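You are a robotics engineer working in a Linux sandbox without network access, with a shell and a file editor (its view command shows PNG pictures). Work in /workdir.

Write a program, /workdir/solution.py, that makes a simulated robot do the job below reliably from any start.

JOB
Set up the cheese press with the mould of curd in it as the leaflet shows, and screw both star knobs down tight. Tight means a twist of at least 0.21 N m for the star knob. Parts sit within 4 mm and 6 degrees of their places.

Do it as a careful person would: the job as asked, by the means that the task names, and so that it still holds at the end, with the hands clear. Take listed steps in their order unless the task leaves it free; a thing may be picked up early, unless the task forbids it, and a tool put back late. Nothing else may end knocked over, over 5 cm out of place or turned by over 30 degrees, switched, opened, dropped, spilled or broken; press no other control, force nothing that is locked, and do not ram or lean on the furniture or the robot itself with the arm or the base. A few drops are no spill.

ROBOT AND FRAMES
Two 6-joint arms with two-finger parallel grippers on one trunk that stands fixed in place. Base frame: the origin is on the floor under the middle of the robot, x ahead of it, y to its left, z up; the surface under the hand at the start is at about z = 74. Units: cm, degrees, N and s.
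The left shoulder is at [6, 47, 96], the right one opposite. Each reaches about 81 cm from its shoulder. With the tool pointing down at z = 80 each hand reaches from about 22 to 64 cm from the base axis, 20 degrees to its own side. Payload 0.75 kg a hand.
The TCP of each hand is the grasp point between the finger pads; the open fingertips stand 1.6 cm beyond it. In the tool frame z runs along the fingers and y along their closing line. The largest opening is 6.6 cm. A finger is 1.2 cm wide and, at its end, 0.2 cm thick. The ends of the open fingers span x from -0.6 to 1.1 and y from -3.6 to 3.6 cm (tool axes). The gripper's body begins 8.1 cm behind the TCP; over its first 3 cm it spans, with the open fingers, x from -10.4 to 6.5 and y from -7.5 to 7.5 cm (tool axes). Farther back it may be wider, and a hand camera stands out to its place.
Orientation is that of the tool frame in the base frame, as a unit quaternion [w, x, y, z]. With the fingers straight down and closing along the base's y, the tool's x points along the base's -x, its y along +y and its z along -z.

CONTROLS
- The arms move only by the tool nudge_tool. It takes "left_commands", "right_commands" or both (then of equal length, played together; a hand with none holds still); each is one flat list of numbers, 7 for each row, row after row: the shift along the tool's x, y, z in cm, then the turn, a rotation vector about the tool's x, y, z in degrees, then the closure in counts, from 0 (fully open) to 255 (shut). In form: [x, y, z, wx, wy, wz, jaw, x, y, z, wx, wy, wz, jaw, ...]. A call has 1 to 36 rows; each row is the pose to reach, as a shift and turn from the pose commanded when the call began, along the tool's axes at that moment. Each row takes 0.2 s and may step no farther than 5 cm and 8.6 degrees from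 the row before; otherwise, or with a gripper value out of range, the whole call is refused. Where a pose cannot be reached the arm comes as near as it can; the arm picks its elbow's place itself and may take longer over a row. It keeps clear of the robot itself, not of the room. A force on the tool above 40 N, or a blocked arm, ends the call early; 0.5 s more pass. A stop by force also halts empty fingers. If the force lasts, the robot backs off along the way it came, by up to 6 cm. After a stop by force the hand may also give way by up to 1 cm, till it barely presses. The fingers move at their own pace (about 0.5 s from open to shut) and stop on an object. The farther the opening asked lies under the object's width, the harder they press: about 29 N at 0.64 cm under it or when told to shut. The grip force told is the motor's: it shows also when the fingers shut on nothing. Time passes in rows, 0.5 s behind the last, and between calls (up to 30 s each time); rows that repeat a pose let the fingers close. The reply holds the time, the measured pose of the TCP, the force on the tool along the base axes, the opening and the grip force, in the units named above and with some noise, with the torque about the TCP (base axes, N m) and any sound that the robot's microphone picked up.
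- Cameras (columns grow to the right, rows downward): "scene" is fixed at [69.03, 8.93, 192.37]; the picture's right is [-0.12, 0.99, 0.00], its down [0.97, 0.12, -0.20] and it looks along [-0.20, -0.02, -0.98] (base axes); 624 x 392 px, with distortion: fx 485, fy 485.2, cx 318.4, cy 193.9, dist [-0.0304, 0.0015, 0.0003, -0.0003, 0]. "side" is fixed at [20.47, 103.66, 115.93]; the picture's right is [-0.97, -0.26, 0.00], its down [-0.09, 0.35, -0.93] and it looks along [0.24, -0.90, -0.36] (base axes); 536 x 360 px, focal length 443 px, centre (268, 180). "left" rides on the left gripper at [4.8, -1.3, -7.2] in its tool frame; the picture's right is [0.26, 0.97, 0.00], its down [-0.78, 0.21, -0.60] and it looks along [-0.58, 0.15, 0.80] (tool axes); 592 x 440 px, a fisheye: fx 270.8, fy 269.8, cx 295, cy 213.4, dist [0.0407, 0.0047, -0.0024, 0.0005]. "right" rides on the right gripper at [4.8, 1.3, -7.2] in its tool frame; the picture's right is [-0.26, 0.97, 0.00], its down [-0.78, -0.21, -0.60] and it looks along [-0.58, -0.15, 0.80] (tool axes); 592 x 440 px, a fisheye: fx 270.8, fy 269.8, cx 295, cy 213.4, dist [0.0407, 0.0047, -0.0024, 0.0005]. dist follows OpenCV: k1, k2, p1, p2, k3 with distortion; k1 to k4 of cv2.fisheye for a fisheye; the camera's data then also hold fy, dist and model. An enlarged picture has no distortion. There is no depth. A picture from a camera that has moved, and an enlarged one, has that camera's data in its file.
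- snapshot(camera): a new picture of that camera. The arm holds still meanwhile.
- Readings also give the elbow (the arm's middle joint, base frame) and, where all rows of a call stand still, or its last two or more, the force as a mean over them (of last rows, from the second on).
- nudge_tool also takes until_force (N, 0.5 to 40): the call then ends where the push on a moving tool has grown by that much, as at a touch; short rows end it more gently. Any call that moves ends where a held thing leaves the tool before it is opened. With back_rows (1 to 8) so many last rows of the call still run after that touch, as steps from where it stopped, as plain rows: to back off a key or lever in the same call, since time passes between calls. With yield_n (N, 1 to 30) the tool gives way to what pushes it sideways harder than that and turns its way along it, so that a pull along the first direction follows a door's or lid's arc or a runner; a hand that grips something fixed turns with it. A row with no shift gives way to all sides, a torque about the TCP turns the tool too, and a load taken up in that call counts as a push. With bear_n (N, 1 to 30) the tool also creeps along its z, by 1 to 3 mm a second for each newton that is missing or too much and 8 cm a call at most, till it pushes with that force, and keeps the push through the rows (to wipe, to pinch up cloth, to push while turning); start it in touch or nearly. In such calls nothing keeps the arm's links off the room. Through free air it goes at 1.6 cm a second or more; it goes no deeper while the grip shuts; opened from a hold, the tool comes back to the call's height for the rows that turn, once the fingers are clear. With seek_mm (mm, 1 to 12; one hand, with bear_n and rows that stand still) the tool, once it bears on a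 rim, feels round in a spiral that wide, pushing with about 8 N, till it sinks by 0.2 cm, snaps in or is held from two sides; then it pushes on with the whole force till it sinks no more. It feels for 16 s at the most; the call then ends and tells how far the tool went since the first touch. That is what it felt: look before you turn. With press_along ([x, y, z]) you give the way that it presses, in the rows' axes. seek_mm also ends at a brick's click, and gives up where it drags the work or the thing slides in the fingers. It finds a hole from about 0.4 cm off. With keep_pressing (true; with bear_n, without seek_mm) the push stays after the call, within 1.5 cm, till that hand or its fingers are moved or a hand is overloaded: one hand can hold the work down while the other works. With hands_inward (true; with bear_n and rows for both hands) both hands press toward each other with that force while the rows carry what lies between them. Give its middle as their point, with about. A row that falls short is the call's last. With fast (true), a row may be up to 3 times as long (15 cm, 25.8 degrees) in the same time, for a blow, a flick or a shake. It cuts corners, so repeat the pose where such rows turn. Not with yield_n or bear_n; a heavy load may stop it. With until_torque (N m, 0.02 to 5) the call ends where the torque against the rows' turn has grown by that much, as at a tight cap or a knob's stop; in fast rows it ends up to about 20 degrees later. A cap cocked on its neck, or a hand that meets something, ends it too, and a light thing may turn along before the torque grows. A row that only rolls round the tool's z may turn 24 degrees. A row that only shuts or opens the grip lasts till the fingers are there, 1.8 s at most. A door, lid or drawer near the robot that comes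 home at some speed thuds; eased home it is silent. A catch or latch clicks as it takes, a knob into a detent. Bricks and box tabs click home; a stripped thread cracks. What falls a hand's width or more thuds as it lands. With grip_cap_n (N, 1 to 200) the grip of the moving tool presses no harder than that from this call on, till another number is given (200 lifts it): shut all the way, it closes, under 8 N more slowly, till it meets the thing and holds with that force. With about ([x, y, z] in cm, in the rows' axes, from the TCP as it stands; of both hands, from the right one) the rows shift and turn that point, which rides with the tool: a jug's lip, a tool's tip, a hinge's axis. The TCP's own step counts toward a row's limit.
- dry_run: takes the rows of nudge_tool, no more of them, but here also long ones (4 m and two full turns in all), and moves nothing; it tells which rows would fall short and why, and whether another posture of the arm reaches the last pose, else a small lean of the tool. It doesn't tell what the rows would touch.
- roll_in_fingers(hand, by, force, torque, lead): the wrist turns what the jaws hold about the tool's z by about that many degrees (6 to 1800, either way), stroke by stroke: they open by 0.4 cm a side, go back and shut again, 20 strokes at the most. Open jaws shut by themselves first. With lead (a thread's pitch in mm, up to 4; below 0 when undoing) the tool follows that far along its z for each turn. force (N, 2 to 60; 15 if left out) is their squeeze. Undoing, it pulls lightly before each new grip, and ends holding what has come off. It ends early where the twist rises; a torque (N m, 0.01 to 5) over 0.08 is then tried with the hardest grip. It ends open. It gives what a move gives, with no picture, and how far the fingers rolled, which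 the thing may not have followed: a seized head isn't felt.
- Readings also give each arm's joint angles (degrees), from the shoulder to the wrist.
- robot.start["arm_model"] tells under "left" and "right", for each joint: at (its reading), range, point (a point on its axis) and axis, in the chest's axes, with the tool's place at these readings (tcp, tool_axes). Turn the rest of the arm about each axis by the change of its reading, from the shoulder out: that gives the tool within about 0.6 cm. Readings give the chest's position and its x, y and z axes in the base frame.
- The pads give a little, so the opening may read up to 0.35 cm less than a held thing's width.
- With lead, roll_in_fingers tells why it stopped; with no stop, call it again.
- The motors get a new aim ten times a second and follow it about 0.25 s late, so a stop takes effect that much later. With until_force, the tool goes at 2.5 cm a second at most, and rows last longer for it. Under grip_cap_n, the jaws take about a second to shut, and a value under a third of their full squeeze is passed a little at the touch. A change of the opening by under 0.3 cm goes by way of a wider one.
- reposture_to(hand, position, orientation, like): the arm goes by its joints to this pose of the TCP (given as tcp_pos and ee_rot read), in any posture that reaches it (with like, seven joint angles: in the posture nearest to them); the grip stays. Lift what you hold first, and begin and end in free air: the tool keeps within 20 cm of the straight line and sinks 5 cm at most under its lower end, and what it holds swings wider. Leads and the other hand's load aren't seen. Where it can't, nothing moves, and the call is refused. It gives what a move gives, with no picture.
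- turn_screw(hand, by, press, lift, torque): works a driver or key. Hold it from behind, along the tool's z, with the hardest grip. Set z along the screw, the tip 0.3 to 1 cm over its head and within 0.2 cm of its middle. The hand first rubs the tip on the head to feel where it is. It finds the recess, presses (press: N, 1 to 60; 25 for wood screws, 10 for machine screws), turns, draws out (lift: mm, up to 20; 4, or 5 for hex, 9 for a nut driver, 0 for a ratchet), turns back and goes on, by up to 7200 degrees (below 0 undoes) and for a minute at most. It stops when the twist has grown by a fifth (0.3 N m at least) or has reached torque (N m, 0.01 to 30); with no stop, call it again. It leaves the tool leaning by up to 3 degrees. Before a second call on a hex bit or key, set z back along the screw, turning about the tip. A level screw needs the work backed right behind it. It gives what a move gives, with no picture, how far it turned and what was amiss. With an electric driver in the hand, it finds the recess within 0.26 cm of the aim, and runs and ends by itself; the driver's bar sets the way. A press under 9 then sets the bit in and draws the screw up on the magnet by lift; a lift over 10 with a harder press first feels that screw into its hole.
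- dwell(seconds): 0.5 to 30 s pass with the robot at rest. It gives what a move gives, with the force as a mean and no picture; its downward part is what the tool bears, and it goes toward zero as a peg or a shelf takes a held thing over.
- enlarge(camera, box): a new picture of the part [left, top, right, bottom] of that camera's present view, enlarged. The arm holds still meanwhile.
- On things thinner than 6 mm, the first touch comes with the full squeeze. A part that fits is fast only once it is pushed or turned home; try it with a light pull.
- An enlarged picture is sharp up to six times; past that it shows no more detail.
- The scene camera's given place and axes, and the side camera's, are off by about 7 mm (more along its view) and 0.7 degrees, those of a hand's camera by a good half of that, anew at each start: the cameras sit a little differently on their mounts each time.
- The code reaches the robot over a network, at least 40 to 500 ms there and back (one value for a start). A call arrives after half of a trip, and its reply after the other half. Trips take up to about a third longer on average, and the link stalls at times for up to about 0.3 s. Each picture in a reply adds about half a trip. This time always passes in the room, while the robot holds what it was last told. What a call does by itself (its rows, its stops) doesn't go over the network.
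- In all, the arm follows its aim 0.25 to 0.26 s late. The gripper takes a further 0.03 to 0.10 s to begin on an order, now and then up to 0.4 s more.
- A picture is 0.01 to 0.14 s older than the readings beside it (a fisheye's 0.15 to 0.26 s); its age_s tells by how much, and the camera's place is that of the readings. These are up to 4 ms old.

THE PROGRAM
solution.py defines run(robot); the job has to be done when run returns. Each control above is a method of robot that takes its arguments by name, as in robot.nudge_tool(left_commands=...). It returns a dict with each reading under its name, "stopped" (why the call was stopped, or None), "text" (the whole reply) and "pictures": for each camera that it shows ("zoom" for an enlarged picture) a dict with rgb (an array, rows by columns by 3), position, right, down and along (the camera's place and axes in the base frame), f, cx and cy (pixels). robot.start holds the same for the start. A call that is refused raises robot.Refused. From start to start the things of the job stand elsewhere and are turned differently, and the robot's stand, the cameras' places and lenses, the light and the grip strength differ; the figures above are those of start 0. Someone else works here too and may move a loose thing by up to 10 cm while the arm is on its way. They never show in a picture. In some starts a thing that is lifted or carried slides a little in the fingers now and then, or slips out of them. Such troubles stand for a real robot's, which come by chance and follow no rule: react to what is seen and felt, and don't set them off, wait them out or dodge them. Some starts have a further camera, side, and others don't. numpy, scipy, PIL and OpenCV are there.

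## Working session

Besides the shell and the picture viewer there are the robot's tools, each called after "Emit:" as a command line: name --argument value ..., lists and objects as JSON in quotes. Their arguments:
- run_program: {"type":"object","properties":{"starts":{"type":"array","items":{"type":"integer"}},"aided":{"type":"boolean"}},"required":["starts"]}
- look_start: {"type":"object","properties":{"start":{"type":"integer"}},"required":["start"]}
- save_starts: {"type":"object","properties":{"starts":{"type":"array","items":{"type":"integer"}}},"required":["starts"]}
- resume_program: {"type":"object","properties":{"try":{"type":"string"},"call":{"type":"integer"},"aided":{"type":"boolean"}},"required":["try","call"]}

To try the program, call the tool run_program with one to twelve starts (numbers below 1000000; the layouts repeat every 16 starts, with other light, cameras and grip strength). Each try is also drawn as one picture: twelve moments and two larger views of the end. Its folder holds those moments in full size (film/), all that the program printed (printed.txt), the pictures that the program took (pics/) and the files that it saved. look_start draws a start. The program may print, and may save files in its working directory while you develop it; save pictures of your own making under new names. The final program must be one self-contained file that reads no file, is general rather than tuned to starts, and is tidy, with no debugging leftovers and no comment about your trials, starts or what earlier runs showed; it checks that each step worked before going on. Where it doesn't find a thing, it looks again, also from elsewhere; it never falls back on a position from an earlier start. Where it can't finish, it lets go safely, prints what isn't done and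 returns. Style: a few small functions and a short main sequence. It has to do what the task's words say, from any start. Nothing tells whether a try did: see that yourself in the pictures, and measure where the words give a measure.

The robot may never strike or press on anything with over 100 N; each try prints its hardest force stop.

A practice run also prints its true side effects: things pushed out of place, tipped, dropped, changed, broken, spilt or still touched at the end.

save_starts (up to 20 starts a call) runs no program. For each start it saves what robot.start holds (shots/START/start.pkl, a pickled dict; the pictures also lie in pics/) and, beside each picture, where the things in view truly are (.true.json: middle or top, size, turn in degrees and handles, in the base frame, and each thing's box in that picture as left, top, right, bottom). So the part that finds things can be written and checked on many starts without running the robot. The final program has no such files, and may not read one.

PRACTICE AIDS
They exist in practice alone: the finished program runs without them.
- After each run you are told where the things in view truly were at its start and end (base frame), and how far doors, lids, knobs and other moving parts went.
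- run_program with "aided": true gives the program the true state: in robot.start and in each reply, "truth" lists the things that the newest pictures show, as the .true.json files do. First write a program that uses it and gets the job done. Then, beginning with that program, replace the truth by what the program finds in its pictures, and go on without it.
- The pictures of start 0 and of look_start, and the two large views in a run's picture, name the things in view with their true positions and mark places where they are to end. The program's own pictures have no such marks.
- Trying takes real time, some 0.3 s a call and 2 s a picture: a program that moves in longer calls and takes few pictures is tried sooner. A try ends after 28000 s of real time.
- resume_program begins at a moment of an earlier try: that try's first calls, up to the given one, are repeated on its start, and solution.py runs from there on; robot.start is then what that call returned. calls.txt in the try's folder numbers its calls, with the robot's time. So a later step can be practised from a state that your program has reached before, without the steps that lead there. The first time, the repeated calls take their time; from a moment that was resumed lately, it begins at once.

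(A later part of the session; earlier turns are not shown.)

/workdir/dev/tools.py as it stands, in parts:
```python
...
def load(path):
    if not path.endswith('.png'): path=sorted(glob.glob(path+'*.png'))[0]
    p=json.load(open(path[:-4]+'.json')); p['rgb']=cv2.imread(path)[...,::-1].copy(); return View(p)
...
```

```bash
cd /workdir; ls runs | tail -20; ls runs/035*; grep -E "TWIRL|STACK" runs/035_*/log.txt | cut -c1-900
```

```text
031_start70
031_start71
031_start73
031_start74
031_start79
032_start70
033_start70
034_start68
034_start69
034_start72
034_start75
034_start76
034_start77
034_start78
034_start80
034_start81
034_start82
034_start83
034_start84
035_start70
calls.txt
film
film.png
log.pkl
log.txt
pics
printed.txt
solution.py
472 STACK start base[41.7,-7.6,85.2]/-18/0 pan[41.6,-7.5,78.3]/163/0 grid[41.7,-7.6,79.6]/163/0 moul[41.8,-7.5,81.9]/-29/0 foll[41.8,-7.5,85.3]/-52/0 bloc[41.8,-7.4,86.9]/-97/0 bar[41.8,-7.5,90.7]/-17/0 spri[51.3,-10.6,93.4]/-177/0 wash[51.3,-10.6,95.2]/-58/0 knob[51.2,-10.6,96.6]/74/0 knob[32.2,-4.6,96.6]/-152/0
499 TWIRL far first asked 200 hand 104.86 true 105.0 tight True (-31.0, [51.2, -10.6, 96.6], 0) 10:0.05 18:0.06 28:0.06 37:0.08 46:0.08 | 55:0.08 66:0.12 76:0.17 86:0.18 95:0.33 105:0.50 |
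500 STACK far first base[41.7,-7.6,85.2]/-18/0 pan[41.6,-7.5,78.3]/163/0 grid[41.7,-7.6,79.6]/163/0 moul[41.8,-7.5,81.9]/-29/0 foll[41.8,-7.5,85.3]/-52/0 bloc[41.8,-7.4,86.9]/-97/0 bar[41.8,-7.5,90.8]/-18/0 spri[51.3,-10.7,93.4]/-178/0 wash[51.3,-10.7,95.2]/-59/0 knob[51.2,-10.6,96.6]/-31/0 knob[32.2,-4.6,96.6]/-152/0
540 TWIRL near second asked 240 hand 239.72 true 240.0 tight False (-32.0, [32.2, -4.6, 96.5], 0) 10:0.05 20:0.04 30:0.08 40:0.03 50:0.10 60:0.07 69:0.05 80:0.09 90:0.06 100:0.04 110:0.10 119:0.09 | 129:0.07 139:0.06 149:0.06 159:0.07 169:0.06 180:0.05 189:0.10 199:0.11 209:0.04 219:0.08 229:0.05 240:0.02 |
541 STACK near second base[41.7,-7.6,85.2]/-18/0 pan[41.6,-7.5,78.3]/163/0 grid[41.7,-7.6,79.6]/163/0 moul[41.8,-7.5,81.9]/-29/0 foll[41.8,-7.5,85.3]/-52/0 bloc[41.8,-7.4,86.9]/-97/0 bar[41.8,-7.5,90.7]/-17/0 spri[51.3,-10.7,93.4]/-178/0 wash[32.1,-4.6,95.1]/-44/0 spri[32.1,-4.5,93.3]/81/0 wash[51.3,-10.7,95.2]/-58/0 knob[51.2,-10.6,96.6]/-31/0 knob[32.2,-4.6,96.5]/-32/0
587 TWIRL near on asked 720 hand 371.76 true 356.0 tight True (-28.0, [32.2, -4.5, 96.4], 0) 15:0.08 30:0.07 45:0.09 60:0.07 75:0.06 90:0.07 105:0.06 120:0.09 | 135:0.13 150:0.07 165:0.08 180:0.07 195:0.07 210:0.09 225:0.10 240:0.08 | 255:0.09 270:0.11 285:0.11 300:0.11 315:0.07 330:0.12 345:0.11 358:0.46 | 372:0.55 |
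588 STACK near on base[41.7,-7.6,85.2]/-18/0 pan[41.6,-7.5,78.3]/163/0 grid[41.7,-7.6,79.6]/163/0 moul[41.8,-7.6,81.9]/-29/0 foll[41.8,-7.5,85.3]/-52/0 bloc[41.9,-7.5,86.9]/-97/0 bar[41.8,-7.6,90.7]/-17/1 wash[32.1,-4.6,95.0]/-47/0 spri[32.1,-4.5,93.2]/80/0 knob[51.2,-10.6,96.6]/-31/0 knob[32.2,-4.5,96.4]/-28/0
611 TWIRL near undo asked -50 hand 49.99 true -49.0 tight False (21.0, [32.2, -4.5, 96.4], 0) 5:-0.10 10:-0.07 15:-0.06 20:-0.07 25:-0.06 30:-0.08 35:-0.09 40:-0.05 45:-0.05 50:-0.09 |
643 TWIRL near back asked -621.48 hand 621.19 true -619.0 tight False (-80.0, [32.2, -4.5, 96.6], 0) 70:-0.10 | 190:-0.07 | 310:-0.08 | 430:-0.05 | 550:-0.05 | 621:-0.07 |
644 STACK near back base[41.7,-7.6,85.2]/-18/0 pan[41.6,-7.5,78.3]/163/0 grid[41.7,-7.6,79.6]/163/0 moul[41.8,-7.5,81.9]/-29/0 foll[41.8,-7.4,85.3]/-52/0 bar[41.8,-7.5,90.8]/-18/0 spri[51.3,-10.6,93.4]/-178/0 wash[32.2,-4.5,95.2]/-46/0 spri[32.2,-4.4,93.4]/80/0 wash[51.3,-10.7,95.2]/-59/0 knob[51.2,-10.6,96.6]/-31/0 knob[32.2,-4.5,96.6]/-80/0
660 TWIRL far with near free asked 60 hand 8.54 true 5.0 tight True (-36.0, [51.2, -10.6, 96.6], 0) 9:0.56 |
661 STACK far free base[41.7,-7.6,85.2]/-18/0 pan[41.6,-7.5,78.3]/163/0 grid[41.7,-7.6,79.6]/163/0 moul[41.8,-7.5,81.9]/-29/0 foll[41.8,-7.4,85.3]/-52/0 bloc[41.9,-7.4,86.9]/-97/0 bar[41.8,-7.5,90.8]/-18/0 spri[51.3,-10.6,93.4]/-178/0 wash[51.3,-10.7,95.2]/-59/0 knob[51.2,-10.6,96.6]/-36/0 knob[32.2,-4.5,96.6]/-80/0
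709 TWIRL near again asked 300 hand 299.81 true 299.0 tight False (-19.0, [32.2, -4.5, 96.5], 0) 10:0.07 20:0.08 30:0.09 41:0.10 51:0.07 62:0.10 72:0.07 | 82:0.08 92:0.04 102:0.07 112:0.10 122:0.05 132:0.05 142:0.10 152:0.08 162:0.03 172:0.09 182:0.07 192:0.08 | 201:0.09 211:0.05 221:0.07 231:0.08 241:0.07 251:0.06 261:0.09 270:0.09 280:0.05 290:0.07 300:0.07 |
710 STACK end base[41.7,-7.6,85.2]/-18/0 pan[41.6,-7.5,78.3]/163/0 grid[41.7,-7.6,79.6]/163/0 moul[41.8,-7.5,81.9]/-29/0 foll[41.8,-7.4,85.3]/-52/0 bloc[41.9,-7.4,86.9]/-97/0 bar[41.8,-7.5,90.7]/-18/0 wash[32.1,-4.5,95.1]/-49/0 spri[32.2,-4.4,93.3]/80/0 knob[51.2,-10.6,96.6]/-36/0 knob[32.2,-4.5,96.5]/-19/0
```

```bash
cd /workdir; cat shots/0/pics/*scene.true.json | python3 -c "
import json,sys
d=json.load(sys.stdin)
print(type(d))
for t in (d if isinstance(d,list) else d.get('things',d)): print(t)
"; cat src/c_parts.py
```

```text
<class 'dict'>
{'name': 'press base', 'centre': [51.7, 9.1, 85.2], 'size': [26.0, 16.0, 22.5], 'yaw': -95.0, 'tilt': 0, 'foot_top_z': [74.0, 96.5], 'box': [273, 182, 391, 269]}
{'name': 'whey pan', 'centre': [39.0, 34.9, 75.2], 'size': [14.0, 11.0, 2.4], 'yaw': 7.0, 'tilt': 0, 'foot_top_z': [74.0, 76.4], 'box': [418, 158, 467, 216]}
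{'name': 'draining grid', 'centre': [59.7, 36.3, 76.1], 'size': [13.1, 10.1, 4.2], 'yaw': -81.0, 'tilt': 0, 'foot_top_z': [74.0, 78.2], 'box': [412, 250, 470, 295]}
{'name': 'cheese mould', 'centre': [73.1, -33.5, 77.6], 'size': [8.2, 8.2, 7.2], 'yaw': -21.0, 'tilt': 0, 'foot_top_z': [74.0, 81.2], 'box': [116, 273, 162, 310]}
{'name': 'follower', 'centre': [37.7, -28.2, 76.0], 'size': [7.2, 7.2, 4.0], 'yaw': -100.0, 'tilt': 0, 'foot_top_z': [74.0, 78.0], 'box': [178, 139, 207, 167]}
{'name': 'pressing block', 'centre': [29.5, -9.1, 76.8], 'size': [4.8, 4.8, 5.6], 'yaw': -40.0, 'tilt': 0, 'foot_top_z': [74.0, 79.6], 'box': [260, 115, 281, 141]}
{'name': 'cross bar', 'centre': [42.2, 50.5, 75.0], 'size': [24.0, 4.0, 2.0], 'yaw': -16.0, 'tilt': 0, 'foot_top_z': [74.0, 76.0], 'box': [479, 160, 529, 257]}
{'name': 'spring', 'centre': [39.3, -4.4, 75.6], 'size': [1.6, 1.6, 3.2], 'yaw': -119.0, 'tilt': 0, 'foot_top_z': [74.0, 77.2], 'box': [280, 165, 288, 174]}
{'name': 'brass washer', 'centre': [58.1, -16.8, 76.0], 'size': [2.8, 2.8, 0.5], 'yaw': -97.0, 'tilt': 0, 'foot_top_z': [75.8, 76.3], 'box': [216, 232, 228, 244]}
{'name': 'spring', 'centre': [66.0, 11.5, 75.6], 'size': [1.6, 1.6, 3.2], 'yaw': -151.0, 'tilt': 0, 'foot_top_z': [74.0, 77.2], 'box': [332, 283, 339, 290]}
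{'name': 'brass washer', 'centre': [53.1, -16.2, 76.0], 'size': [2.8, 2.8, 0.5], 'yaw': -97.0, 'tilt': 0, 'foot_top_z': [75.8, 76.3], 'box': [222, 212, 234, 224]}
{'name': 'star knob', 'centre': [67.9, -21.1, 75.1], 'size': [3.3, 3.3, 2.3], 'yaw': 33.0, 'tilt': 0, 'foot_top_z': [74.0, 76.3], 'box': [191, 269, 206, 284]}
{'name': 'star knob', 'centre': [37.5, -14.4, 75.1], 'size': [3.3, 3.3, 2.3], 'yaw': 32.0, 'tilt': 0, 'foot_top_z': [74.0, 76.3], 'box': [239, 151, 252, 165]}
{'name': 'peg board', 'centre': [55.6, -17.0, 75.2], 'size': [11.0, 16.0, 2.4], 'yaw': 173.0, 'tilt': 0, 'foot_top_z': [74.0, 76.4], 'box': [187, 200, 261, 258]}
# ---------------------------------------------------------------- the parts; x is the long side, z = 0 the foot

PLATE_TOP, ROD_TOP, ROD_SPAN = 2.95, 22.5, 10.0
SIDES = (-1, 1)


def base_shape():
    shape = Shape(0.4).box(12.97, 7.97, 0.4, PLATE_TOP, 0.2)
    for k in SIDES:
        at = (k * ROD_SPAN, 0)
        shape.round(0.89, PLATE_TOP, 3.4, at=at, seen="high side").round(0.37, 3.4, ROD_TOP - 0.1, at=at, seen="side")
        shape.round(0.37, ROD_TOP - 0.1, ROD_TOP, 0.31, at=at, seen="high")
        for at in ((4 * k, 5.95), (4 * k, -5.95), (7.45 * k, 0)):
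            shape.round(0.4, PLATE_TOP, 3.6, at=at, seen="side").round(0.4, 3.6, 4.15, 0.12, at=at, seen="side high")
    return shape


def grid_shape():
    shape = Shape(0.4).box(6.55, 5.05, 0, 0.7)
    for k in SIDES:
        shape.box(0.22, 1.5, 0.7, 4.18, at=(5.88 * k, 0), seen="high side")
        for at in ((3.25 * k, 3.25), (3.25 * k, -3.25)):
            shape.round(0.4, 0.7, 1.4, at=at, seen="side").round(0.4, 1.4, 2.1, 0.1, at=at, seen="")
    for k in range(-4, 5, 2):
        shape.outline(1.1 * k, 0, 0.7, 0.195, 4.0, 0)
    return shape


def knob_shape():
    shape = Shape(0.12).round(0.9, 0, 1.1, seen="low side").round(1.44, 1.1, 2.1, seen="")
    angle = np.radians(np.arange(0, 361, 5))
    rim = (1.6 + 0.142 * np.cos(6 * angle))[:, None] * np.c_[np.cos(angle), np.sin(angle)]
    for z in (1.1, 2.1):
        shape.wire(np.c_[rim, 0 * angle + z])
    for lobe in rim[:-1:12]:
        shape.round(0.45, 1.1, 2.1, at=lobe * (1 - 0.45 / 1.742), seen="")
    return shape


def spring_shape():
    shape = Shape(0.15, detail=0.035).round(0.75, 0.15, 3.1, wall=0.18, seen="side")
    angle = np.radians(np.arange(0, 361, 10))
    for z in (0.2, 3.07):
        shape.wire(np.c_[0.655 * np.cos(angle), 0.655 * np.sin(angle), 0 * angle + z], 0.095)
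    return shape


def bar_shape():
    shape = Shape(0.3).box(12, 2.01, 0, 1.97)
    shape.spacing = 0.08
    return shape.ring(0.48, 1.97, (ROD_SPAN, 0)).ring(0.48, 1.97, (-ROD_SPAN, 0))


def board_shape():
    shape = Shape(0.4).box(5.5, 8, 0, 0.8)
    for k in SIDES:
        shape.round(0.9, 0.8, 1.8, at=(2.5 * k, -0.5), seen="side")
        shape.round(0.36, 0.8, 2.4, at=(2.5 * k, -5.5), seen="side high")
    return shape


@lru_cache(maxsize=64)
def finger_shape(width):
    """The two fingers in the tool's frame, without their roots."""
    shape = Shape(0.25)
    for k in SIDES:
        shape.taper((-0.13, k * (width / 2 + 1.56), -3.5, 1.89, 1.0, 0), (0.35, k * (width / 2 + 0.05), 1.6, 0.5, 0.05, 0),
                    seen="high side")
    return shape


@lru_cache(maxsize=64)
def palm_shape(width, side):
    """The roots of the fingers, the rail, the cameras and the wrist."""
    shape = Shape(1.0).box(2.4, 7.5, -11.1, -8.1).box(3.2, 3.2, -HAND - 2, -11.1, 1.5)
    for k in SIDES:
        shape.taper((0.1, k * (width / 2 + 1.9), -5.0, 2.6, 1.15, 0), (-0.1, k * (width / 2 + 1.56), -3.4, 1.95, 1.0, 0))
        shape.box(2.7, 1.15, -8.1, -5.0, 0.3, (0.15, k * (width / 2 + 1.9)))
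    return shape.box(1.4, 1.3, -10.0, -7.1, at=(5.2, -1.4 if side == "left" else 1.4)).box(2.6, 2.3, -14, -8.1, at=(-7.9, 0))


HAND = 19.97
FOREARM_SHAPE = Shape(1.5).box(17, 3.2, -3.2, 3.2, 1.0, (15, 0))
BASE, GRID, KNOB, SPRING, BAR, BOARD = base_shape(), grid_shape(), knob_shape(), spring_shape(), bar_shape(), board_shape()
PAN = Shape(0.4).box(6.96, 5.48, 0, 2.37, 0.6, wall=0.24, seen="low high").box(6.8, 5.3, 0, 0.25, 0.6, seen="")
MOULD = Shape(0.3).round(4.1, 0, 7.2, wall=0.32).round(3.75, 0, 5.1, seen="")
FOLLOWER = Shape(0.25).round(3.6, 0, 0.69).round(1.05, 0.69, 3.8, seen="high side").round(1.05, 3.8, 4, 0.92, seen="high")
BLOCK, BORE = Shape(0.25).round(2.4, 0, 5.55), Shape(0.1).ring(1.15, 0)
WASHER = Shape(0.12).round(1.4, 0.04, 0.45, seen="low side").round(1.4, 0.45, 0.5, 1.36, seen="high").ring(0.57, 0.5)
LEAFLET = Shape(1.0).taper((9.6, 0, 0, 9.6, 21, 0), (13.6, 0, 26.5, 0.2, 21, 0), seen="low side")
STAND = Shape(2.0).box(8.6, 61, 0, 10, at=(8.6, 0))
SPINS = np.arange(0, 360, 15)


class Kind:
    """A kind of thing: its shape, its looks from above, and the ways to hold it.

    `period` is the turn after which it looks the same, 0 if it is round. `colour` is that of
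    its `face` (half sides, corner radius, height) against the table.
    """

    def __init__(self, name, shape, period, colour, face, *ways):
        self.name, self.shape, self.period, self.colour, self.face = name, shape, period, colour, face
        self.holds = np.array(sum(ways, []), float)
        self.radius = norm(shape.half[:2]) if period > 60 else shape.half[0]


def holds(places, thick, beyond=0.8, effort=0):
    """Places for the pads (x, y, z, heading), where the thing is so thick and the fingertips reach so far beyond."""
    return [(*place, thick, beyond, effort) for place in places]


def all_round(height, spins=SPINS):
    return [(0, 0, height, spin) for spin in spins]


def along(xs, ys, height):
    return [(x, y, height, spin) for x in xs for y in ys for spin in (0, 180)]


def across(xs, ys, height):
    return [(x, y, height, spin) for x in xs for y in ys for spin in (90, 270)]


KINDS = {kind.name: kind for kind in (
    Kind("base", BASE, 180, (-0.36, -0.34, 0.42), (13, 8, 0.2, PLATE_TOP)),
    Kind("stand", STAND, 360, (-1.2, -0.3, 0.4), (8.6, 61, 0, 10)),
    Kind("leaflet", LEAFLET, 360, (0.35, -0.33, 0.42), (7, 21, 0, 6.2)),
    Kind("peg board", BOARD, 360, (-0.72, 0.02, -0.08), (5.5, 8, 0, 0.8)),
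    Kind("draining grid", GRID, 180, (-0.42, -0.82, 0.77), (6.55, 5.05, 0, 0.7),
         holds(across([-5.88, 5.88], [0], 3.1), 0.5, 1.0), holds(across([-5.88, 5.88], [-0.7, 0.7], 3.2), 0.5, 0.7, 12),
         holds(along([-5.88, 5.88], [0], 3.3), 3.0, 0.8, 30)),
    Kind("follower", FOLLOWER, 0, (-0.44, -0.98, 0.85), (3.6, 3.6, 3.6, 0.7), holds(all_round(3.0), 2.2)),
    Kind("whey pan", PAN, 180, (0.25, -0.29, 0.3), (7, 5.5, 0.6, 2.0),
         holds(along([-3, 0, 3], [-5.36, 5.36], 1.75) + across([-6.85, 6.85], [-2.5, 0, 2.5], 1.75), 0.3)),
    Kind("cross bar", BAR, 180, (0.23, -0.2, 0.14), (12, 2, 0, 2), holds(along(range(-6, 7, 2), [0], 1.3), 4.0, 0.7)),
    Kind("mould", MOULD, 0, (0.08, -0.34, 0.25), (4.1, 4.1, 4.1, 4.2),
         holds([(*carry(turn("z", spin), [3.95, 0, 6.55]), spin + 90 * k) for spin in SPINS for k in SIDES], 0.3)),
    Kind("pressing block", BLOCK, 0, (0.28, -0.21, 0.19), (2.4, 2.4, 2.4, 4.2),
         holds(all_round(4.2), 4.8, 1.0), holds(all_round(4.9), 4.8, 0.4, 15)),
    Kind("star knob", KNOB, 60, (-1.08, -0.23, 0.35), (1.5, 1.5, 1.5, 2.1),
         holds(all_round(1.6, range(0, 360, 60)), 3.1, 0.6), holds(all_round(1.6, range(30, 360, 60)), 3.5, 0.6, 200)),
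    Kind("washer", WASHER, 0, (-0.45, -0.09, -0.8), (1.4, 1.4, 1.4, 0.5),
         holds(all_round(0.2), 2.8, 0.5), holds(all_round(0.15), 2.8, 0.0, 10)),
    Kind("spring", SPRING, 0, (0.0, -0.27, 0.35), (0.8, 0.8, 0.8, 1.7),
         holds(all_round(2.2), 1.6), holds(all_round(2.6), 1.6, 0.6, 15)))}
FALLEN_TILTS = {"pressing block": [90], "star knob": [57], "washer": [25, 50]}


class Thing:
    """One thing in the room. It is `seated` once it has its place in the press; `entry` is how deep it is in its guides."""

    def __init__(self, kind, place):
        self.kind, self.name, self.shape, self.pose = kind, kind.name, kind.shape, place
        self.seated, self.entry = kind.name == "base", 0.0

    @property
    def middle(self):
        return pose(carry(self.pose, self.shape.middle))

    @property
    def fallen(self):
        return slant(self.pose) > 10

    def spread(self, shifted, turned):
        """How far it may be off where it rests, along and about the base axes."""
        if self.fallen:
            return [shifted, shifted, shifted / 3, 2 * turned, 2 * turned, 3 * turned]
        return [shifted, shifted, 0, 0, 0, turned * {0: 0, 60: 3}.get(self.kind.period, 1)]
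```

```bash
cd /workdir; cat dev/rec.py; ls -la runs/034_start81 runs/031_start70; head -c 1500 runs/034_start81/calls.txt; grep -il -E "crack|click|heard|sound" runs/034*/*.txt runs/031*/*.txt runs/035*/*.txt
```

```text
import pickle, time, traceback
np.set_printoptions(precision=2,suppress=True,linewidth=200)
LOG=[]; OUT=open('log.txt','w'); CALLS=[0]
def note(*a):
    if a[0]=='STEP': return checkpoint(a[2],a[1])
    print('%3d'%CALLS[0],*[round(float(x),2) if isinstance(x,(float,np.floating)) else x for x in a],file=OUT,flush=True)
class Rec:
    def __init__(s,robot): s.r=robot; s.start=robot.start; s.Refused=robot.Refused; s.keep('start',{},robot.start)
    def keep(s,n,k,r):
        d={a:b for a,b in r.items() if a not in('pictures','arm_model')}
        d['pictures']={c:{a:b for a,b in p.items() if a!='rgb'} for c,p in r.get('pictures',{}).items()}
        LOG.append((n,k,d))
    def __getattr__(s,n):
        def f(**k):
            t=time.time(); r=getattr(s.r,n)(**k); CALLS[0]+=1; r['wall']=time.time()-t; s.keep(n,k,r)
            if r.get('stopped'): note('STOPPED',n,r['stopped'])
            for l in r.get('text','').splitlines():
                if 'sound' in l or 'short' in l or 'heard' in l: note('TEXT',l[:200])
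            return r
        return f
def spy(owner,name,after):
    f=owner[name] if isinstance(owner,dict) else getattr(owner,name)
    def g(*a,**k):
        r=f(*a,**k); after(r,*a,**k); return r
    owner.__setitem__(name,g) if isinstance(owner,dict) else setattr(owner,name,g)
SHAPES={id(k.shape):n for n,k in KINDS.items()}; FITS=[]
def _fit(r,s,bodies,spread,frame,views,others=()):
    n=SHAPES.get(id(bodies[0][0]),'fingers')
    if len(views)<6 or n=='base':
        note('  fit',n,'match',s.match,'n',s.count,'moved',between(frame,s.change@frame),'sd',np.sqrt(np.diag(s.covariance)))
        FITS.append((CALLS[0],n,bodies[0][1],s.pose,[v.pose for v in views]))
spy(Fit,'__init__',_fit)
_add=Calibration.add
def add(s,j,T,noise):
    m=between(s.forward(j),T); _add(s,j,T,noise); note('  calib miss',m,'left',between(s.forward(j),T),'noise',noise[[0,3]])
Calibration.add=add
spy(TableMap,'locate',lambda r,s,v,rough: r is None and note('  locate failed',rough))
spy(Arm,'settle',lambda r,s,goal,point=np.eye(4),*a,**k: note('  settled',s.miss(goal,point)))
spy(Arm,'move',lambda r,s,goal,*a,**k: note('  moved',s.miss(goal,s.load.grip if s.load else np.eye(4)),'F',s.reply[s.side+'_contact_force']))
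spy(Arm,'open_to',lambda r,s,w: note('  jaw',w,'->',s.width))
spy(Survey,'find',lambda r,s,k,*a: r[0]<1.75 and note('  find',k.name,r[0],r[1] and r[1].pose[:3,3]))
spy(Room,'search',lambda r,s,*a: note('survey',' '.join('%s(%.1f,%.1f,%.1f,%.0f)'%(t.name.split()[-1][:4],*t.pose[:3,3],heading(t.pose)) for t in s.things)))
spy(globals(),'plan_move',lambda p,*a: note('PLAN',p.thing.name,p.thing.pose[:3,3],p.arm.side,'lean',180-slant(p.grip),'cost',p.cost,'grip',p.grip[:3,3],'to',p.seat.pose[:3,3]))
spy(globals(),'lower',lambda r,arm,seat: note('LOWER',r,(arm.pose@arm.load.grip-seat.pose)[:3,3],'elbow',arm.joints[2],'F',arm.reply[arm.side+'_contact_force'][2]))
spy(globals(),'put',lambda r,room,arm,seat,*a: (note('PUT',sum(t.seated for t in room.things)),tell(seat)))
class Pk(pickle.Pickler):
    def persistent_id(s,o):
        if isinstance(o,Rec): return ('robot',0)
        if isinstance(o,TableMap): return ('map',0)
        if isinstance(o,Kind): return ('kind',o.name)
        if isinstance(o,Shape): return ('shape',SHAPES[id(o)])
        if isinstance(o,type) and globals().get(o.__name__) is o and o.__module__==Room.__module__: return ('class',o.__name__)
def checkpoint(room,tag='',**more):
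    room.scene.rgb=None
    for a in room.arms: a.reply={k:v for k,v in a.reply.items() if k!='pictures'}
    Pk(open('state%d.pkl'%CALLS[0],'wb')).dump((room,more)); note('CHECKPOINT',CALLS[0],tag)
    if not hasattr(room.map,'saved'): room.map.saved=1; np.save('map.npy',np.float16(room.map.grain))
def restore(robot,folder,call):
    m=TableMap.__new__(TableMap); m.grain=np.float32(np.load(f'/workdir/runs/{folder}/map.npy'))
    class U(pickle.Unpickler):
        def persistent_load(s,p): return robot if p[0]=='robot' else m if p[0]=='map' else KINDS[p[1]] if p[0]=='kind' else KINDS[p[1]].shape if p[0]=='shape' else globals()[p[1]]
    CALLS[0]=call; return U(open(f'/workdir/runs/{folder}/state{call}.pkl','rb')).load()[0]
main=run
def run(robot):
    robot=Rec(robot)
    try: main(robot)
    except Exception: note(traceback.format_exc()); print(traceback.format_exc()[-300:])
    finally: pickle.dump((LOG,FITS),open('log.pkl','wb')); note('cpu',time.process_time(),'sim',max(r.get('time',0) for _,_,r in LOG))
def truths(): return next((r['truth'] for _,_,r in LOG[::-1] if 'truth' in r),[])
def tell(seat):
    T=[t for t in truths() if norm(np.subtract(t['centre'],seat.pose[:3,3])*[1,1,.3])<3.5]
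    if T: note('TRUTH',[(t['name'].split()[-1],t['centre'],t['yaw'],t['tilt']) for t in T])
runs/031_start70:
total 6240
drwxr-xr-x   4 agent agent    4096 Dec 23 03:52 .
drwxr-xr-x 122 agent agent    4096 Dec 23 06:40 ..
-rw-r--r--   1 agent agent   22287 Jan  1  1970 calls.txt
drwxr-xr-x   2 agent agent    4096 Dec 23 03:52 film
-rw-r--r--   1 agent agent 1565476 Jan  1  1970 film.png
-rw-r--r--   1 agent agent 2032551 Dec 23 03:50 log.pkl
-rw-r--r--   1 agent agent   81665 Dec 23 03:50 log.txt
-rw-r--r--   1 agent agent 2246528 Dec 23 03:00 map.npy
drwxr-xr-x   2 agent agent   12288 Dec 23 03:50 pics
-rw-r--r--   1 agent agent     106 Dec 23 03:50 printed.txt
-rw-r--r--   1 agent agent   92447 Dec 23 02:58 solution.py
-rw-r--r--   1 agent agent   15283 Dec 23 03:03 state101.pkl
-rw-r--r--   1 agent agent   16649 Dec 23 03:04 state134.pkl
-rw-r--r--   1 agent agent   18012 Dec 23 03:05 state160.pkl
-rw-r--r--   1 agent agent   19369 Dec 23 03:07 state197.pkl
-rw-r--r--   1 agent agent   21823 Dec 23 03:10 state252.pkl
-rw-r--r--   1 agent agent   23179 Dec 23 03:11 state291.pkl
-rw-r--r--   1 agent agent   24535 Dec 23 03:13 state328.pkl
-rw-r--r--   1 agent agent   12373 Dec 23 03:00 state33.pkl
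-rw-r--r--   1 agent agent   25899 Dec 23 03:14 state363.pkl
-rw-r--r--   1 agent agent   27261 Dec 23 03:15 state399.pkl
-rw-r--r--   1 agent agent   28174 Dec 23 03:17 state435.pkl
-rw-r--r--   1 agent agent   29260 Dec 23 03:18 state469.pkl
-rw-r--r--   1 agent agent   13926 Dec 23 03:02 state68.pkl

runs/034_start81:
total 6544
drwxr-xr-x   4 agent agent    4096 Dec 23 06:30 .
drwxr-xr-x 122 agent agent    4096 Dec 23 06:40 ..
-rw-r--r--   1 agent agent   25071 Jan  1  1970 calls.txt
drwxr-xr-x   2 agent agent    4096 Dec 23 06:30 film
-rw-r--r--   1 agent agent 1637189 Jan  1  1970 film.png
-rw-r--r--   1 agent agent 2262853 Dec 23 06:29 log.pkl
-rw-r--r--   1 agent agent   87335 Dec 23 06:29 log.txt
-rw-r--r--   1 agent agent 2246528 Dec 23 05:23 map.npy
drwxr-xr-x   2 agent agent   12288 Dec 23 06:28 pics
-rw-r--r--   1 agent agent      51 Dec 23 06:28 printed.txt
-rw-r--r--   1 agent agent   93711 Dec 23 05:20 solution.py
-rw-r--r--   1 agent agent   15286 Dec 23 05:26 state100.pkl
-rw-r--r--   1 agent agent   16638 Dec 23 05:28 state143.pkl
-rw-r--r--   1 agent agent   18003 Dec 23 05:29 state181.pkl
-rw-r--r--   1 agent agent   19361 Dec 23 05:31 state217.pkl
-rw-r--r--   1 agent agent   21819 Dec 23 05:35 state274.pkl
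-rw-r--r--   1 agent agent   23178 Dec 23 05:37 state311.pkl
-rw-r--r--   1 agent agent   12380 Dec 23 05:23 state33.pkl
-rw-r--r--   1 agent agent   24541 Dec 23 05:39 state347.pkl
-rw-r--r--   1 agent agent   25893 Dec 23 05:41 state376.pkl
-rw-r--r--   1 agent agent   27256 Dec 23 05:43 state405.pkl
-rw-r--r--   1 agent agent   28173 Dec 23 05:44 state434.pkl
-rw-r--r--   1 agent agent   29534 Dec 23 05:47 state477.pkl
-rw-r--r--   1 agent agent   13920 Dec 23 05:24 state64.pkl
1 1.0 s reposture_to
2 4.7 s nudge_tool
3 10.3 s nudge_tool
4 11.4 s reposture_to
5 13.2 s nudge_tool
6 16.5 s nudge_tool
7 16.9 s enlarge
8 17.4 s enlarge
9 18.0 s enlarge
10 18.6 s enlarge
11 19.2 s enlarge
12 19.7 s enlarge
13 22.0 s enlarge
14 33.7 s nudge_tool
15 35.0 s nudge_tool
16 35.4 s snapshot
17 41.1 s nudge_tool
18 42.4 s nudge_tool
19 42.8 s snapshot
20 47.2 s nudge_tool
21 48.6 s nudge_tool
22 48.9 s snapshot
23 54.6 s nudge_tool
24 57.7 s nudge_tool
25 59.0 s nudge_tool
26 59.4 s snapshot
27 65.2 s nudge_tool
28 66.5 s nudge_tool
29 66.9 s snapshot
30 71.2 s nudge_tool
31 72.5 s nudge_tool
32 72.9 s snapshot
33 78.3 s nudge_tool
34 79.9 s nudge_tool
35 86.3 s nudge_tool
36 87.7 s nudge_tool
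37 88.1 s snapshot
38 90.2 s nudge_tool
39 92.0 s nudge_tool
40 93.5 s nudge_tool
41 95.4 s nudge_tool
42 96.7 s nudge_tool
43 97.0 s snapshot
44 102.2 s nudge_tool
45 102.5 s enlarge
46 104.1 s nudge_tool
47 104.5 s snapshot
48 106.4 s nudge_tool
49 107.8 s nudge_tool
50 108.1 s snapshot
51 109.9 s nudge_tool
52 111.2 s nudge_tool
53 112.5 s nudge_tool
54 113.8 s nudge_tool
55 115.2 s nudge_tool
56 116.5 s nudge_tool
57 117.8 s nudge_tool
58 119.0 s nudge_tool
59 120.3 s nudge_tool
60 122.2 s nudge_tool
61 124.3 s nudge_tool
62 126.4 s nudge_tool
63 127.7 s nudge_tool
64 128.1 s snapshot
65 131.7 s nudge_tool
66 134.8 s nudge_tool
67 136.1 s nudge_tool
68 136.4 s snapshot
69 138.6 s nudge_tool
70 140.3 s nudge_tool
71 141.8 s nudge_tool
72 143.7 s nudge_tool
73 145.0 s nud
```

```bash
cd /workdir; cat src/g_arm.py
```

```text
# ---------------------------------------------------------------- the arms

UPPER_ARM, ELBOW_OFFSET, FOREARM = 30.0, 6.0, 30.0
LOWEST = np.array([-170, -100, 24, -168, 16, -170])
HIGHEST = np.array([170, 70, 160, 168, 122, 170])
OPEN = 6.6


def tool(place, yaw, lean=0):
    """A pose of the tool that points down and leans its tip out along yaw."""
    return pose(place) @ turn("z", yaw) @ turn("y", -np.asarray(lean)) @ DOWN


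def slack(joints):
    """How far the joints stay from their limits, and the wrist from lying straight."""
    return np.minimum(joints - LOWEST, HIGHEST - joints).min(-1)


class Linkage:
    """The kinematics of one arm as drawn."""

    def __init__(self, shoulder):
        self.shoulder = np.asarray(shoulder)
        self.mirror = np.array([1, 0, 0, 1, 0, 1]) * (-np.sign(shoulder[1]) - 1) + 1

    def frames(self, joints):
        """The poses of the elbow, whose x runs along the forearm, and of the tool."""
        q = np.moveaxis(joints * self.mirror, -1, 0)
        elbow = (pose(self.shoulder) @ turn("z", q[0]) @ turn("y", q[1])
                 @ shift(ELBOW_OFFSET, 0, UPPER_ARM) @ turn("y", q[2] - 90))
        wrist = elbow @ shift(FOREARM) @ turn("x", q[3]) @ turn("y", q[4]) @ turn("x", q[5])
        return elbow, wrist @ turn("y", 90) @ shift(z=HAND)

    def forward(self, joints):
        return self.frames(joints)[1]

    def inverse(self, T):
        x, y, z = np.moveaxis(T[..., :3, 3] - HAND * T[..., :3, 2] - self.shoulder, -1, 0)
        reach, upper = np.sqrt(x * x + y * y + z * z), np.hypot(UPPER_ARM, ELBOW_OFFSET)
        angle = lambda y, x: np.degrees(np.arctan2(y, x))
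        corner = lambda a, b: np.degrees(np.arccos(np.clip((a * a + reach ** 2 - b * b) / (2 * a * reach), -1, 1)))
        yaw, rise = angle(y, x), angle(z, np.hypot(x, y))
        lift = 90 - rise - corner(upper, FOREARM) - angle(ELBOW_OFFSET, UPPER_ARM)
        pitch = corner(FOREARM, upper) - rise
        H = turn("y", -pitch) @ turn("z", -yaw) @ T @ turn("y", -90)
        wrist = (angle(H[..., 1, 0], -H[..., 2, 0]), angle(np.hypot(H[..., 1, 0], H[..., 2, 0]), H[..., 0, 0]),
                 angle(H[..., 0, 1], H[..., 0, 2]))
        return np.stack([yaw, lift, pitch + 90 - lift, *wrist], -1) * self.mirror

    def lead(self, joints, way):
        """How far the commands must run ahead of joints that move this way, for friction and weight."""
        elbow, T = self.frames(joints + np.r_[np.zeros((1, 6)), np.eye(6)])
        height = (elbow @ [8.6, 0, 0, 1.22] + T @ [-1.3, 0, -6.8, 0.65])[:, 2]
        load = 5.6 * (height[0] - height[1:])
        friction = np.array([0.16, 0.0, 0.2, 0.22, 0.22, 0.2]) + abs(load) * [0, 0.185, 0.12, 0.1, 0.1, 0]
        return way * friction - load * [0, 0.22, 0.09, 0.2, 0.2, 0]


class Calibration:
    """Learns from located pictures where the tool truly is for given joint readings."""
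    SPREAD = np.r_[[1.5] * 3, [0.7, 0.7, 1.0], [3.0] * 6, [0.1] * 3, [0.3] * 3]

    def __init__(self, linkage):
        self.linkage, self.errors = linkage, np.zeros(18)
        self.joints, self.poses, self.noise = np.zeros((0, 6)), np.zeros((0, 4, 4)), np.zeros((0, 6))
        self.weights = np.zeros((0, 6))

    def rigid(self, joints, errors):
        return self.stand(errors) @ self.linkage.forward(joints + errors[6:12]) @ motion(errors[12:])

    @staticmethod
    def stand(errors):
        return shift(45, 0, TABLE) @ motion(errors[:6]) @ shift(-45, 0, -TABLE)

    def likeness(self, joints):
        return np.exp(-0.5 * ((joints[..., None, :] - self.joints) ** 2).sum(-1) / 30 ** 2)

    def add(self, joints, T, noise):
        self.joints, self.poses, self.noise = [np.r_[old[-59:], [new]] for old, new in
                                               zip((self.joints, self.poses, self.noise), (joints, T, noise))]
        misses = lambda errors: between(self.rigid(self.joints, errors), self.poses)
        local = np.array([0.1] * 3 + [0.2] * 3)
        costs = lambda errors: np.r_[(misses(errors) / np.hypot(self.noise, local)).ravel(), errors / self.SPREAD]
        self.errors = least_squares(costs, self.errors, loss="soft_l1", max_nfev=6).x
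        age = 1 - 0.5 ** np.arange(len(self.joints))[::-1, None]
        noise = (self.noise / local) ** 2 + 0.6 * age
        self.weights = np.stack([np.linalg.solve(self.likeness(self.joints) + np.diag(n), m)
                                 for n, m in zip(noise.T, misses(self.errors).T)], 1)

    def forward(self, joints):
        return self.rigid(joints, self.errors) @ motion(self.likeness(joints) @ self.weights)

    def frames(self, joints):
        return self.stand(self.errors) @ self.linkage.frames(joints + self.errors[6:12])[0], self.forward(joints)

    def rough_inverse(self, T):
        return self.linkage.inverse(inv(self.stand(self.errors)) @ T @ inv(motion(self.errors[12:]))) - self.errors[6:12]

    def inverse(self, T):
        return self.rough_inverse(T @ motion(-self.likeness(self.rough_inverse(T)) @ self.weights))


def spaced(poses, pace):
    """Picks rows out of a dense way of poses, setting out and ending gently."""
    steps = between(poses[:-1], poses[1:])
    way = np.r_[0, np.cumsum(np.maximum(norm(steps[:, :3], axis=1) / 4.2, norm(steps[:, 3:], axis=1) / 7.5))]
    count = int(way[-1] / pace + 0.8) + 1
    speeds = np.minimum(1, 0.55 + 0.45 * np.minimum(np.arange(count), np.arange(count)[::-1]))
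    return np.interp(np.cumsum(speeds) / speeds.sum() * way[-1], way + 1e-9 * np.arange(len(way)), np.arange(len(way)))


class Load:
    """A held thing: its pose in the tool as it was taken and as last seen, the seat it came from and the one it is over."""

    def __init__(self, thing, grip, thick, origin):
        self.thing, self.taken, self.grip, self.thick = thing, grip, grip, thick
        self.origin = self.over = origin


class Arm:
    """One arm, moved in true poses."""

    def __init__(self, robot, side):
        self.robot, self.side = robot, side
        self.linkage = Linkage(np.add(robot.start["arm_model"][side]["point"][1], robot.start["chest position"]))
        self.calibration = Calibration(self.linkage)
        self.read(robot.start)
        self.command, self.jaw = None, 0.0
        self.mount = inv(self.reading) @ View(robot.start["pictures"][side]).pose
        self.trim, self.load = np.zeros((2, 6)), None

    def read(self, reply):
        w, x, y, z = reply[self.side + "_ee_rot"]
        self.reading = pose(reply[self.side + "_tcp_pos"], Rotation.from_quat([x, y, z, w]).as_matrix())
        self.joints = np.delete(reply[self.side + "_joint angles"], 2)
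        self.width, self.twist = reply[self.side + "_width"], reply[self.side + "_moment"][2]
        self.reply = reply

    @property
    def pose(self):
        return self.calibration.forward(self.joints)

    @property
    def at_shoulder_height(self):
        return abs(self.pose[2, 3] - self.linkage.shoulder[2] - 2) < 4.5

    @property
    def holding(self):
        return bool(self.load) and 0.5 * self.load.thick - 0.03 < self.width < self.load.thick + 0.6

    def send(self, commands, **options):
        """Plays commanded poses as rows; tells whether they ran to their end."""
        for first in range(0, len(commands), 36):
            rows = between(self.command, commands[first:first + 36])
            rows = np.c_[rows, np.full(len(rows), self.jaw)].ravel().tolist()
            self.read(self.robot.nudge_tool(**{self.side + "_commands": rows}, **options))
            self.command = commands[first:first + 36][-1]
            if self.reply["stopped"] or "short by" in self.reply["text"]:
                self.anchor()
                return False
        return True

    def rest(self):
        self.send(np.array([self.command] * 2))

    def open_to(self, width):
        self.jaw = float(np.clip(255 * (1 - width / OPEN), 0, 255))
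        self.rest()

    def dip(self, depth):
        """Sinks by the shoulder alone, straight down at the shoulder's height, while friction holds the other joints."""
        way, start = np.array([0, np.sign(depth), 0, 0, 0, 0]), self.linkage.inverse(self.command)
        angle = np.degrees(depth / norm(self.pose[:2, 3] - self.linkage.shoulder[:2]))
        goal = np.where(way, self.joints + angle + self.linkage.lead(self.joints, way) + self.trim[int(depth < 0)], start)
        goal[1] = (max if depth > 0 else min)(goal[1], start[1] + angle / 2)
        self.send(self.linkage.forward(np.r_[np.linspace(start, goal, int(abs(depth)) + 4)[1:], [goal]]))

    def anchor(self):
        """Makes the commanded pose known: it is the one that keeps the arm where it is."""
        T = self.linkage.forward(self.joints + self.linkage.lead(self.joints, 0))
        x, y, z, w = Rotation.from_matrix(T[:3, :3]).as_quat().tolist()
        self.read(self.robot.reposture_to(hand=self.side, position=T[:3, 3].tolist(), orientation=[w, x, y, z],
                                          like=np.insert(self.joints, 2, 0).tolist()))
        self.command = T

    def follow(self, path, pace=1.0, free=True, rest=1, **options):
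        """Moves along a dense path of joint angles, with commands that make up for friction."""
        path = np.r_[[self.joints], path]
        index = spaced(self.linkage.forward(path), pace)
        path = np.stack([np.interp(np.r_[0, index], np.arange(len(path)), column) for column in path.T], 1)
        lead, commands = self.linkage.inverse(self.command) - self.joints, []
        for k in range(1, len(path)):
            change = path[min(k + 1, len(path) - 1)] - path[k - 1] if len(path) > 4 else path[-1] - path[0]
            moving, way = abs(change) > 0.07, np.sign(change)
            trim = np.where(way > 0, *self.trim)
            lead = np.where(moving, self.linkage.lead(path[k], way) + trim, lead)
            commands.append(path[k] + lead)
        commands = fill_in(self.command, self.linkage.forward(np.array(commands + commands[-1:] * rest)))
        if not self.send(commands, **options):
            return False
        if free:
            miss = np.clip(path[-1] - self.joints, -0.6, 0.6) * moving
            self.trim = np.clip(self.trim + 0.3 * miss * [way > 0, way < 0], -1, 1)
        return True

    def line(self, goal, start=None):
        """The joint angles along the straight way to a pose."""
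        start = self.pose if start is None else start
        step = between(start, goal)
        count = int(max(norm(step[:3]), norm(step[3:]) / 2)) + 2
        return self.calibration.inverse(start @ motion(np.linspace(0, 1, count)[1:, None] * step))

    def move(self, goal, pace=1.0, **options):
        path = self.line(goal)
        if slack(path).min() < -6:
            raise Trouble("a pose is out of reach")
        return self.follow(path, pace, **options)

    def miss(self, goal, point=np.eye(4)):
        """The shift and turn, along the base axes, that a point of the tool lacks to the goal."""
        here, there = self.pose @ point, goal @ point
        return as_step(pose(there[:3, 3] - here[:3, 3], there[:3, :3] @ here[:3, :3].T))

    def settle(self, goal, point=np.eye(4), level=0.07, height=0.25):
        """Takes out what friction has left of the way to a pose; asks for less when that takes long."""
        for ease in np.maximum(np.arange(-1, 11) / 3, 1):
            miss, pivot = self.miss(goal, point), pose((self.command @ point)[:3, 3])
            if norm(miss[3:]) > 2.5 * ease or abs(miss[2]) > height * ease and not self.at_shoulder_height:
                self.move(goal, 0.5, free=False)
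            elif abs(miss[2]) > height * ease:
                self.dip(-miss[2])
            elif norm(miss[:2]) > level * ease or abs(miss[5]) > 6 * level * ease:
                self.send(np.array([pivot @ motion(miss * [0.9, 0.9, 0, 0, 0, 0.9]) @ inv(pivot) @ self.command] * 2))
            else:
                return


def fill_in(start, poses):
    """Adds poses wherever a step is too long for one row."""
    result = []
    for before, after in zip([start, *poses], poses):
        step = between(before, after)
        count = int(max(norm(step[:3]) / 4.9, norm(step[3:]) / 8.4)) + 1
        result += [before @ motion(step * (k + 1) / count) for k in range(count)]
    return np.array(result)
```

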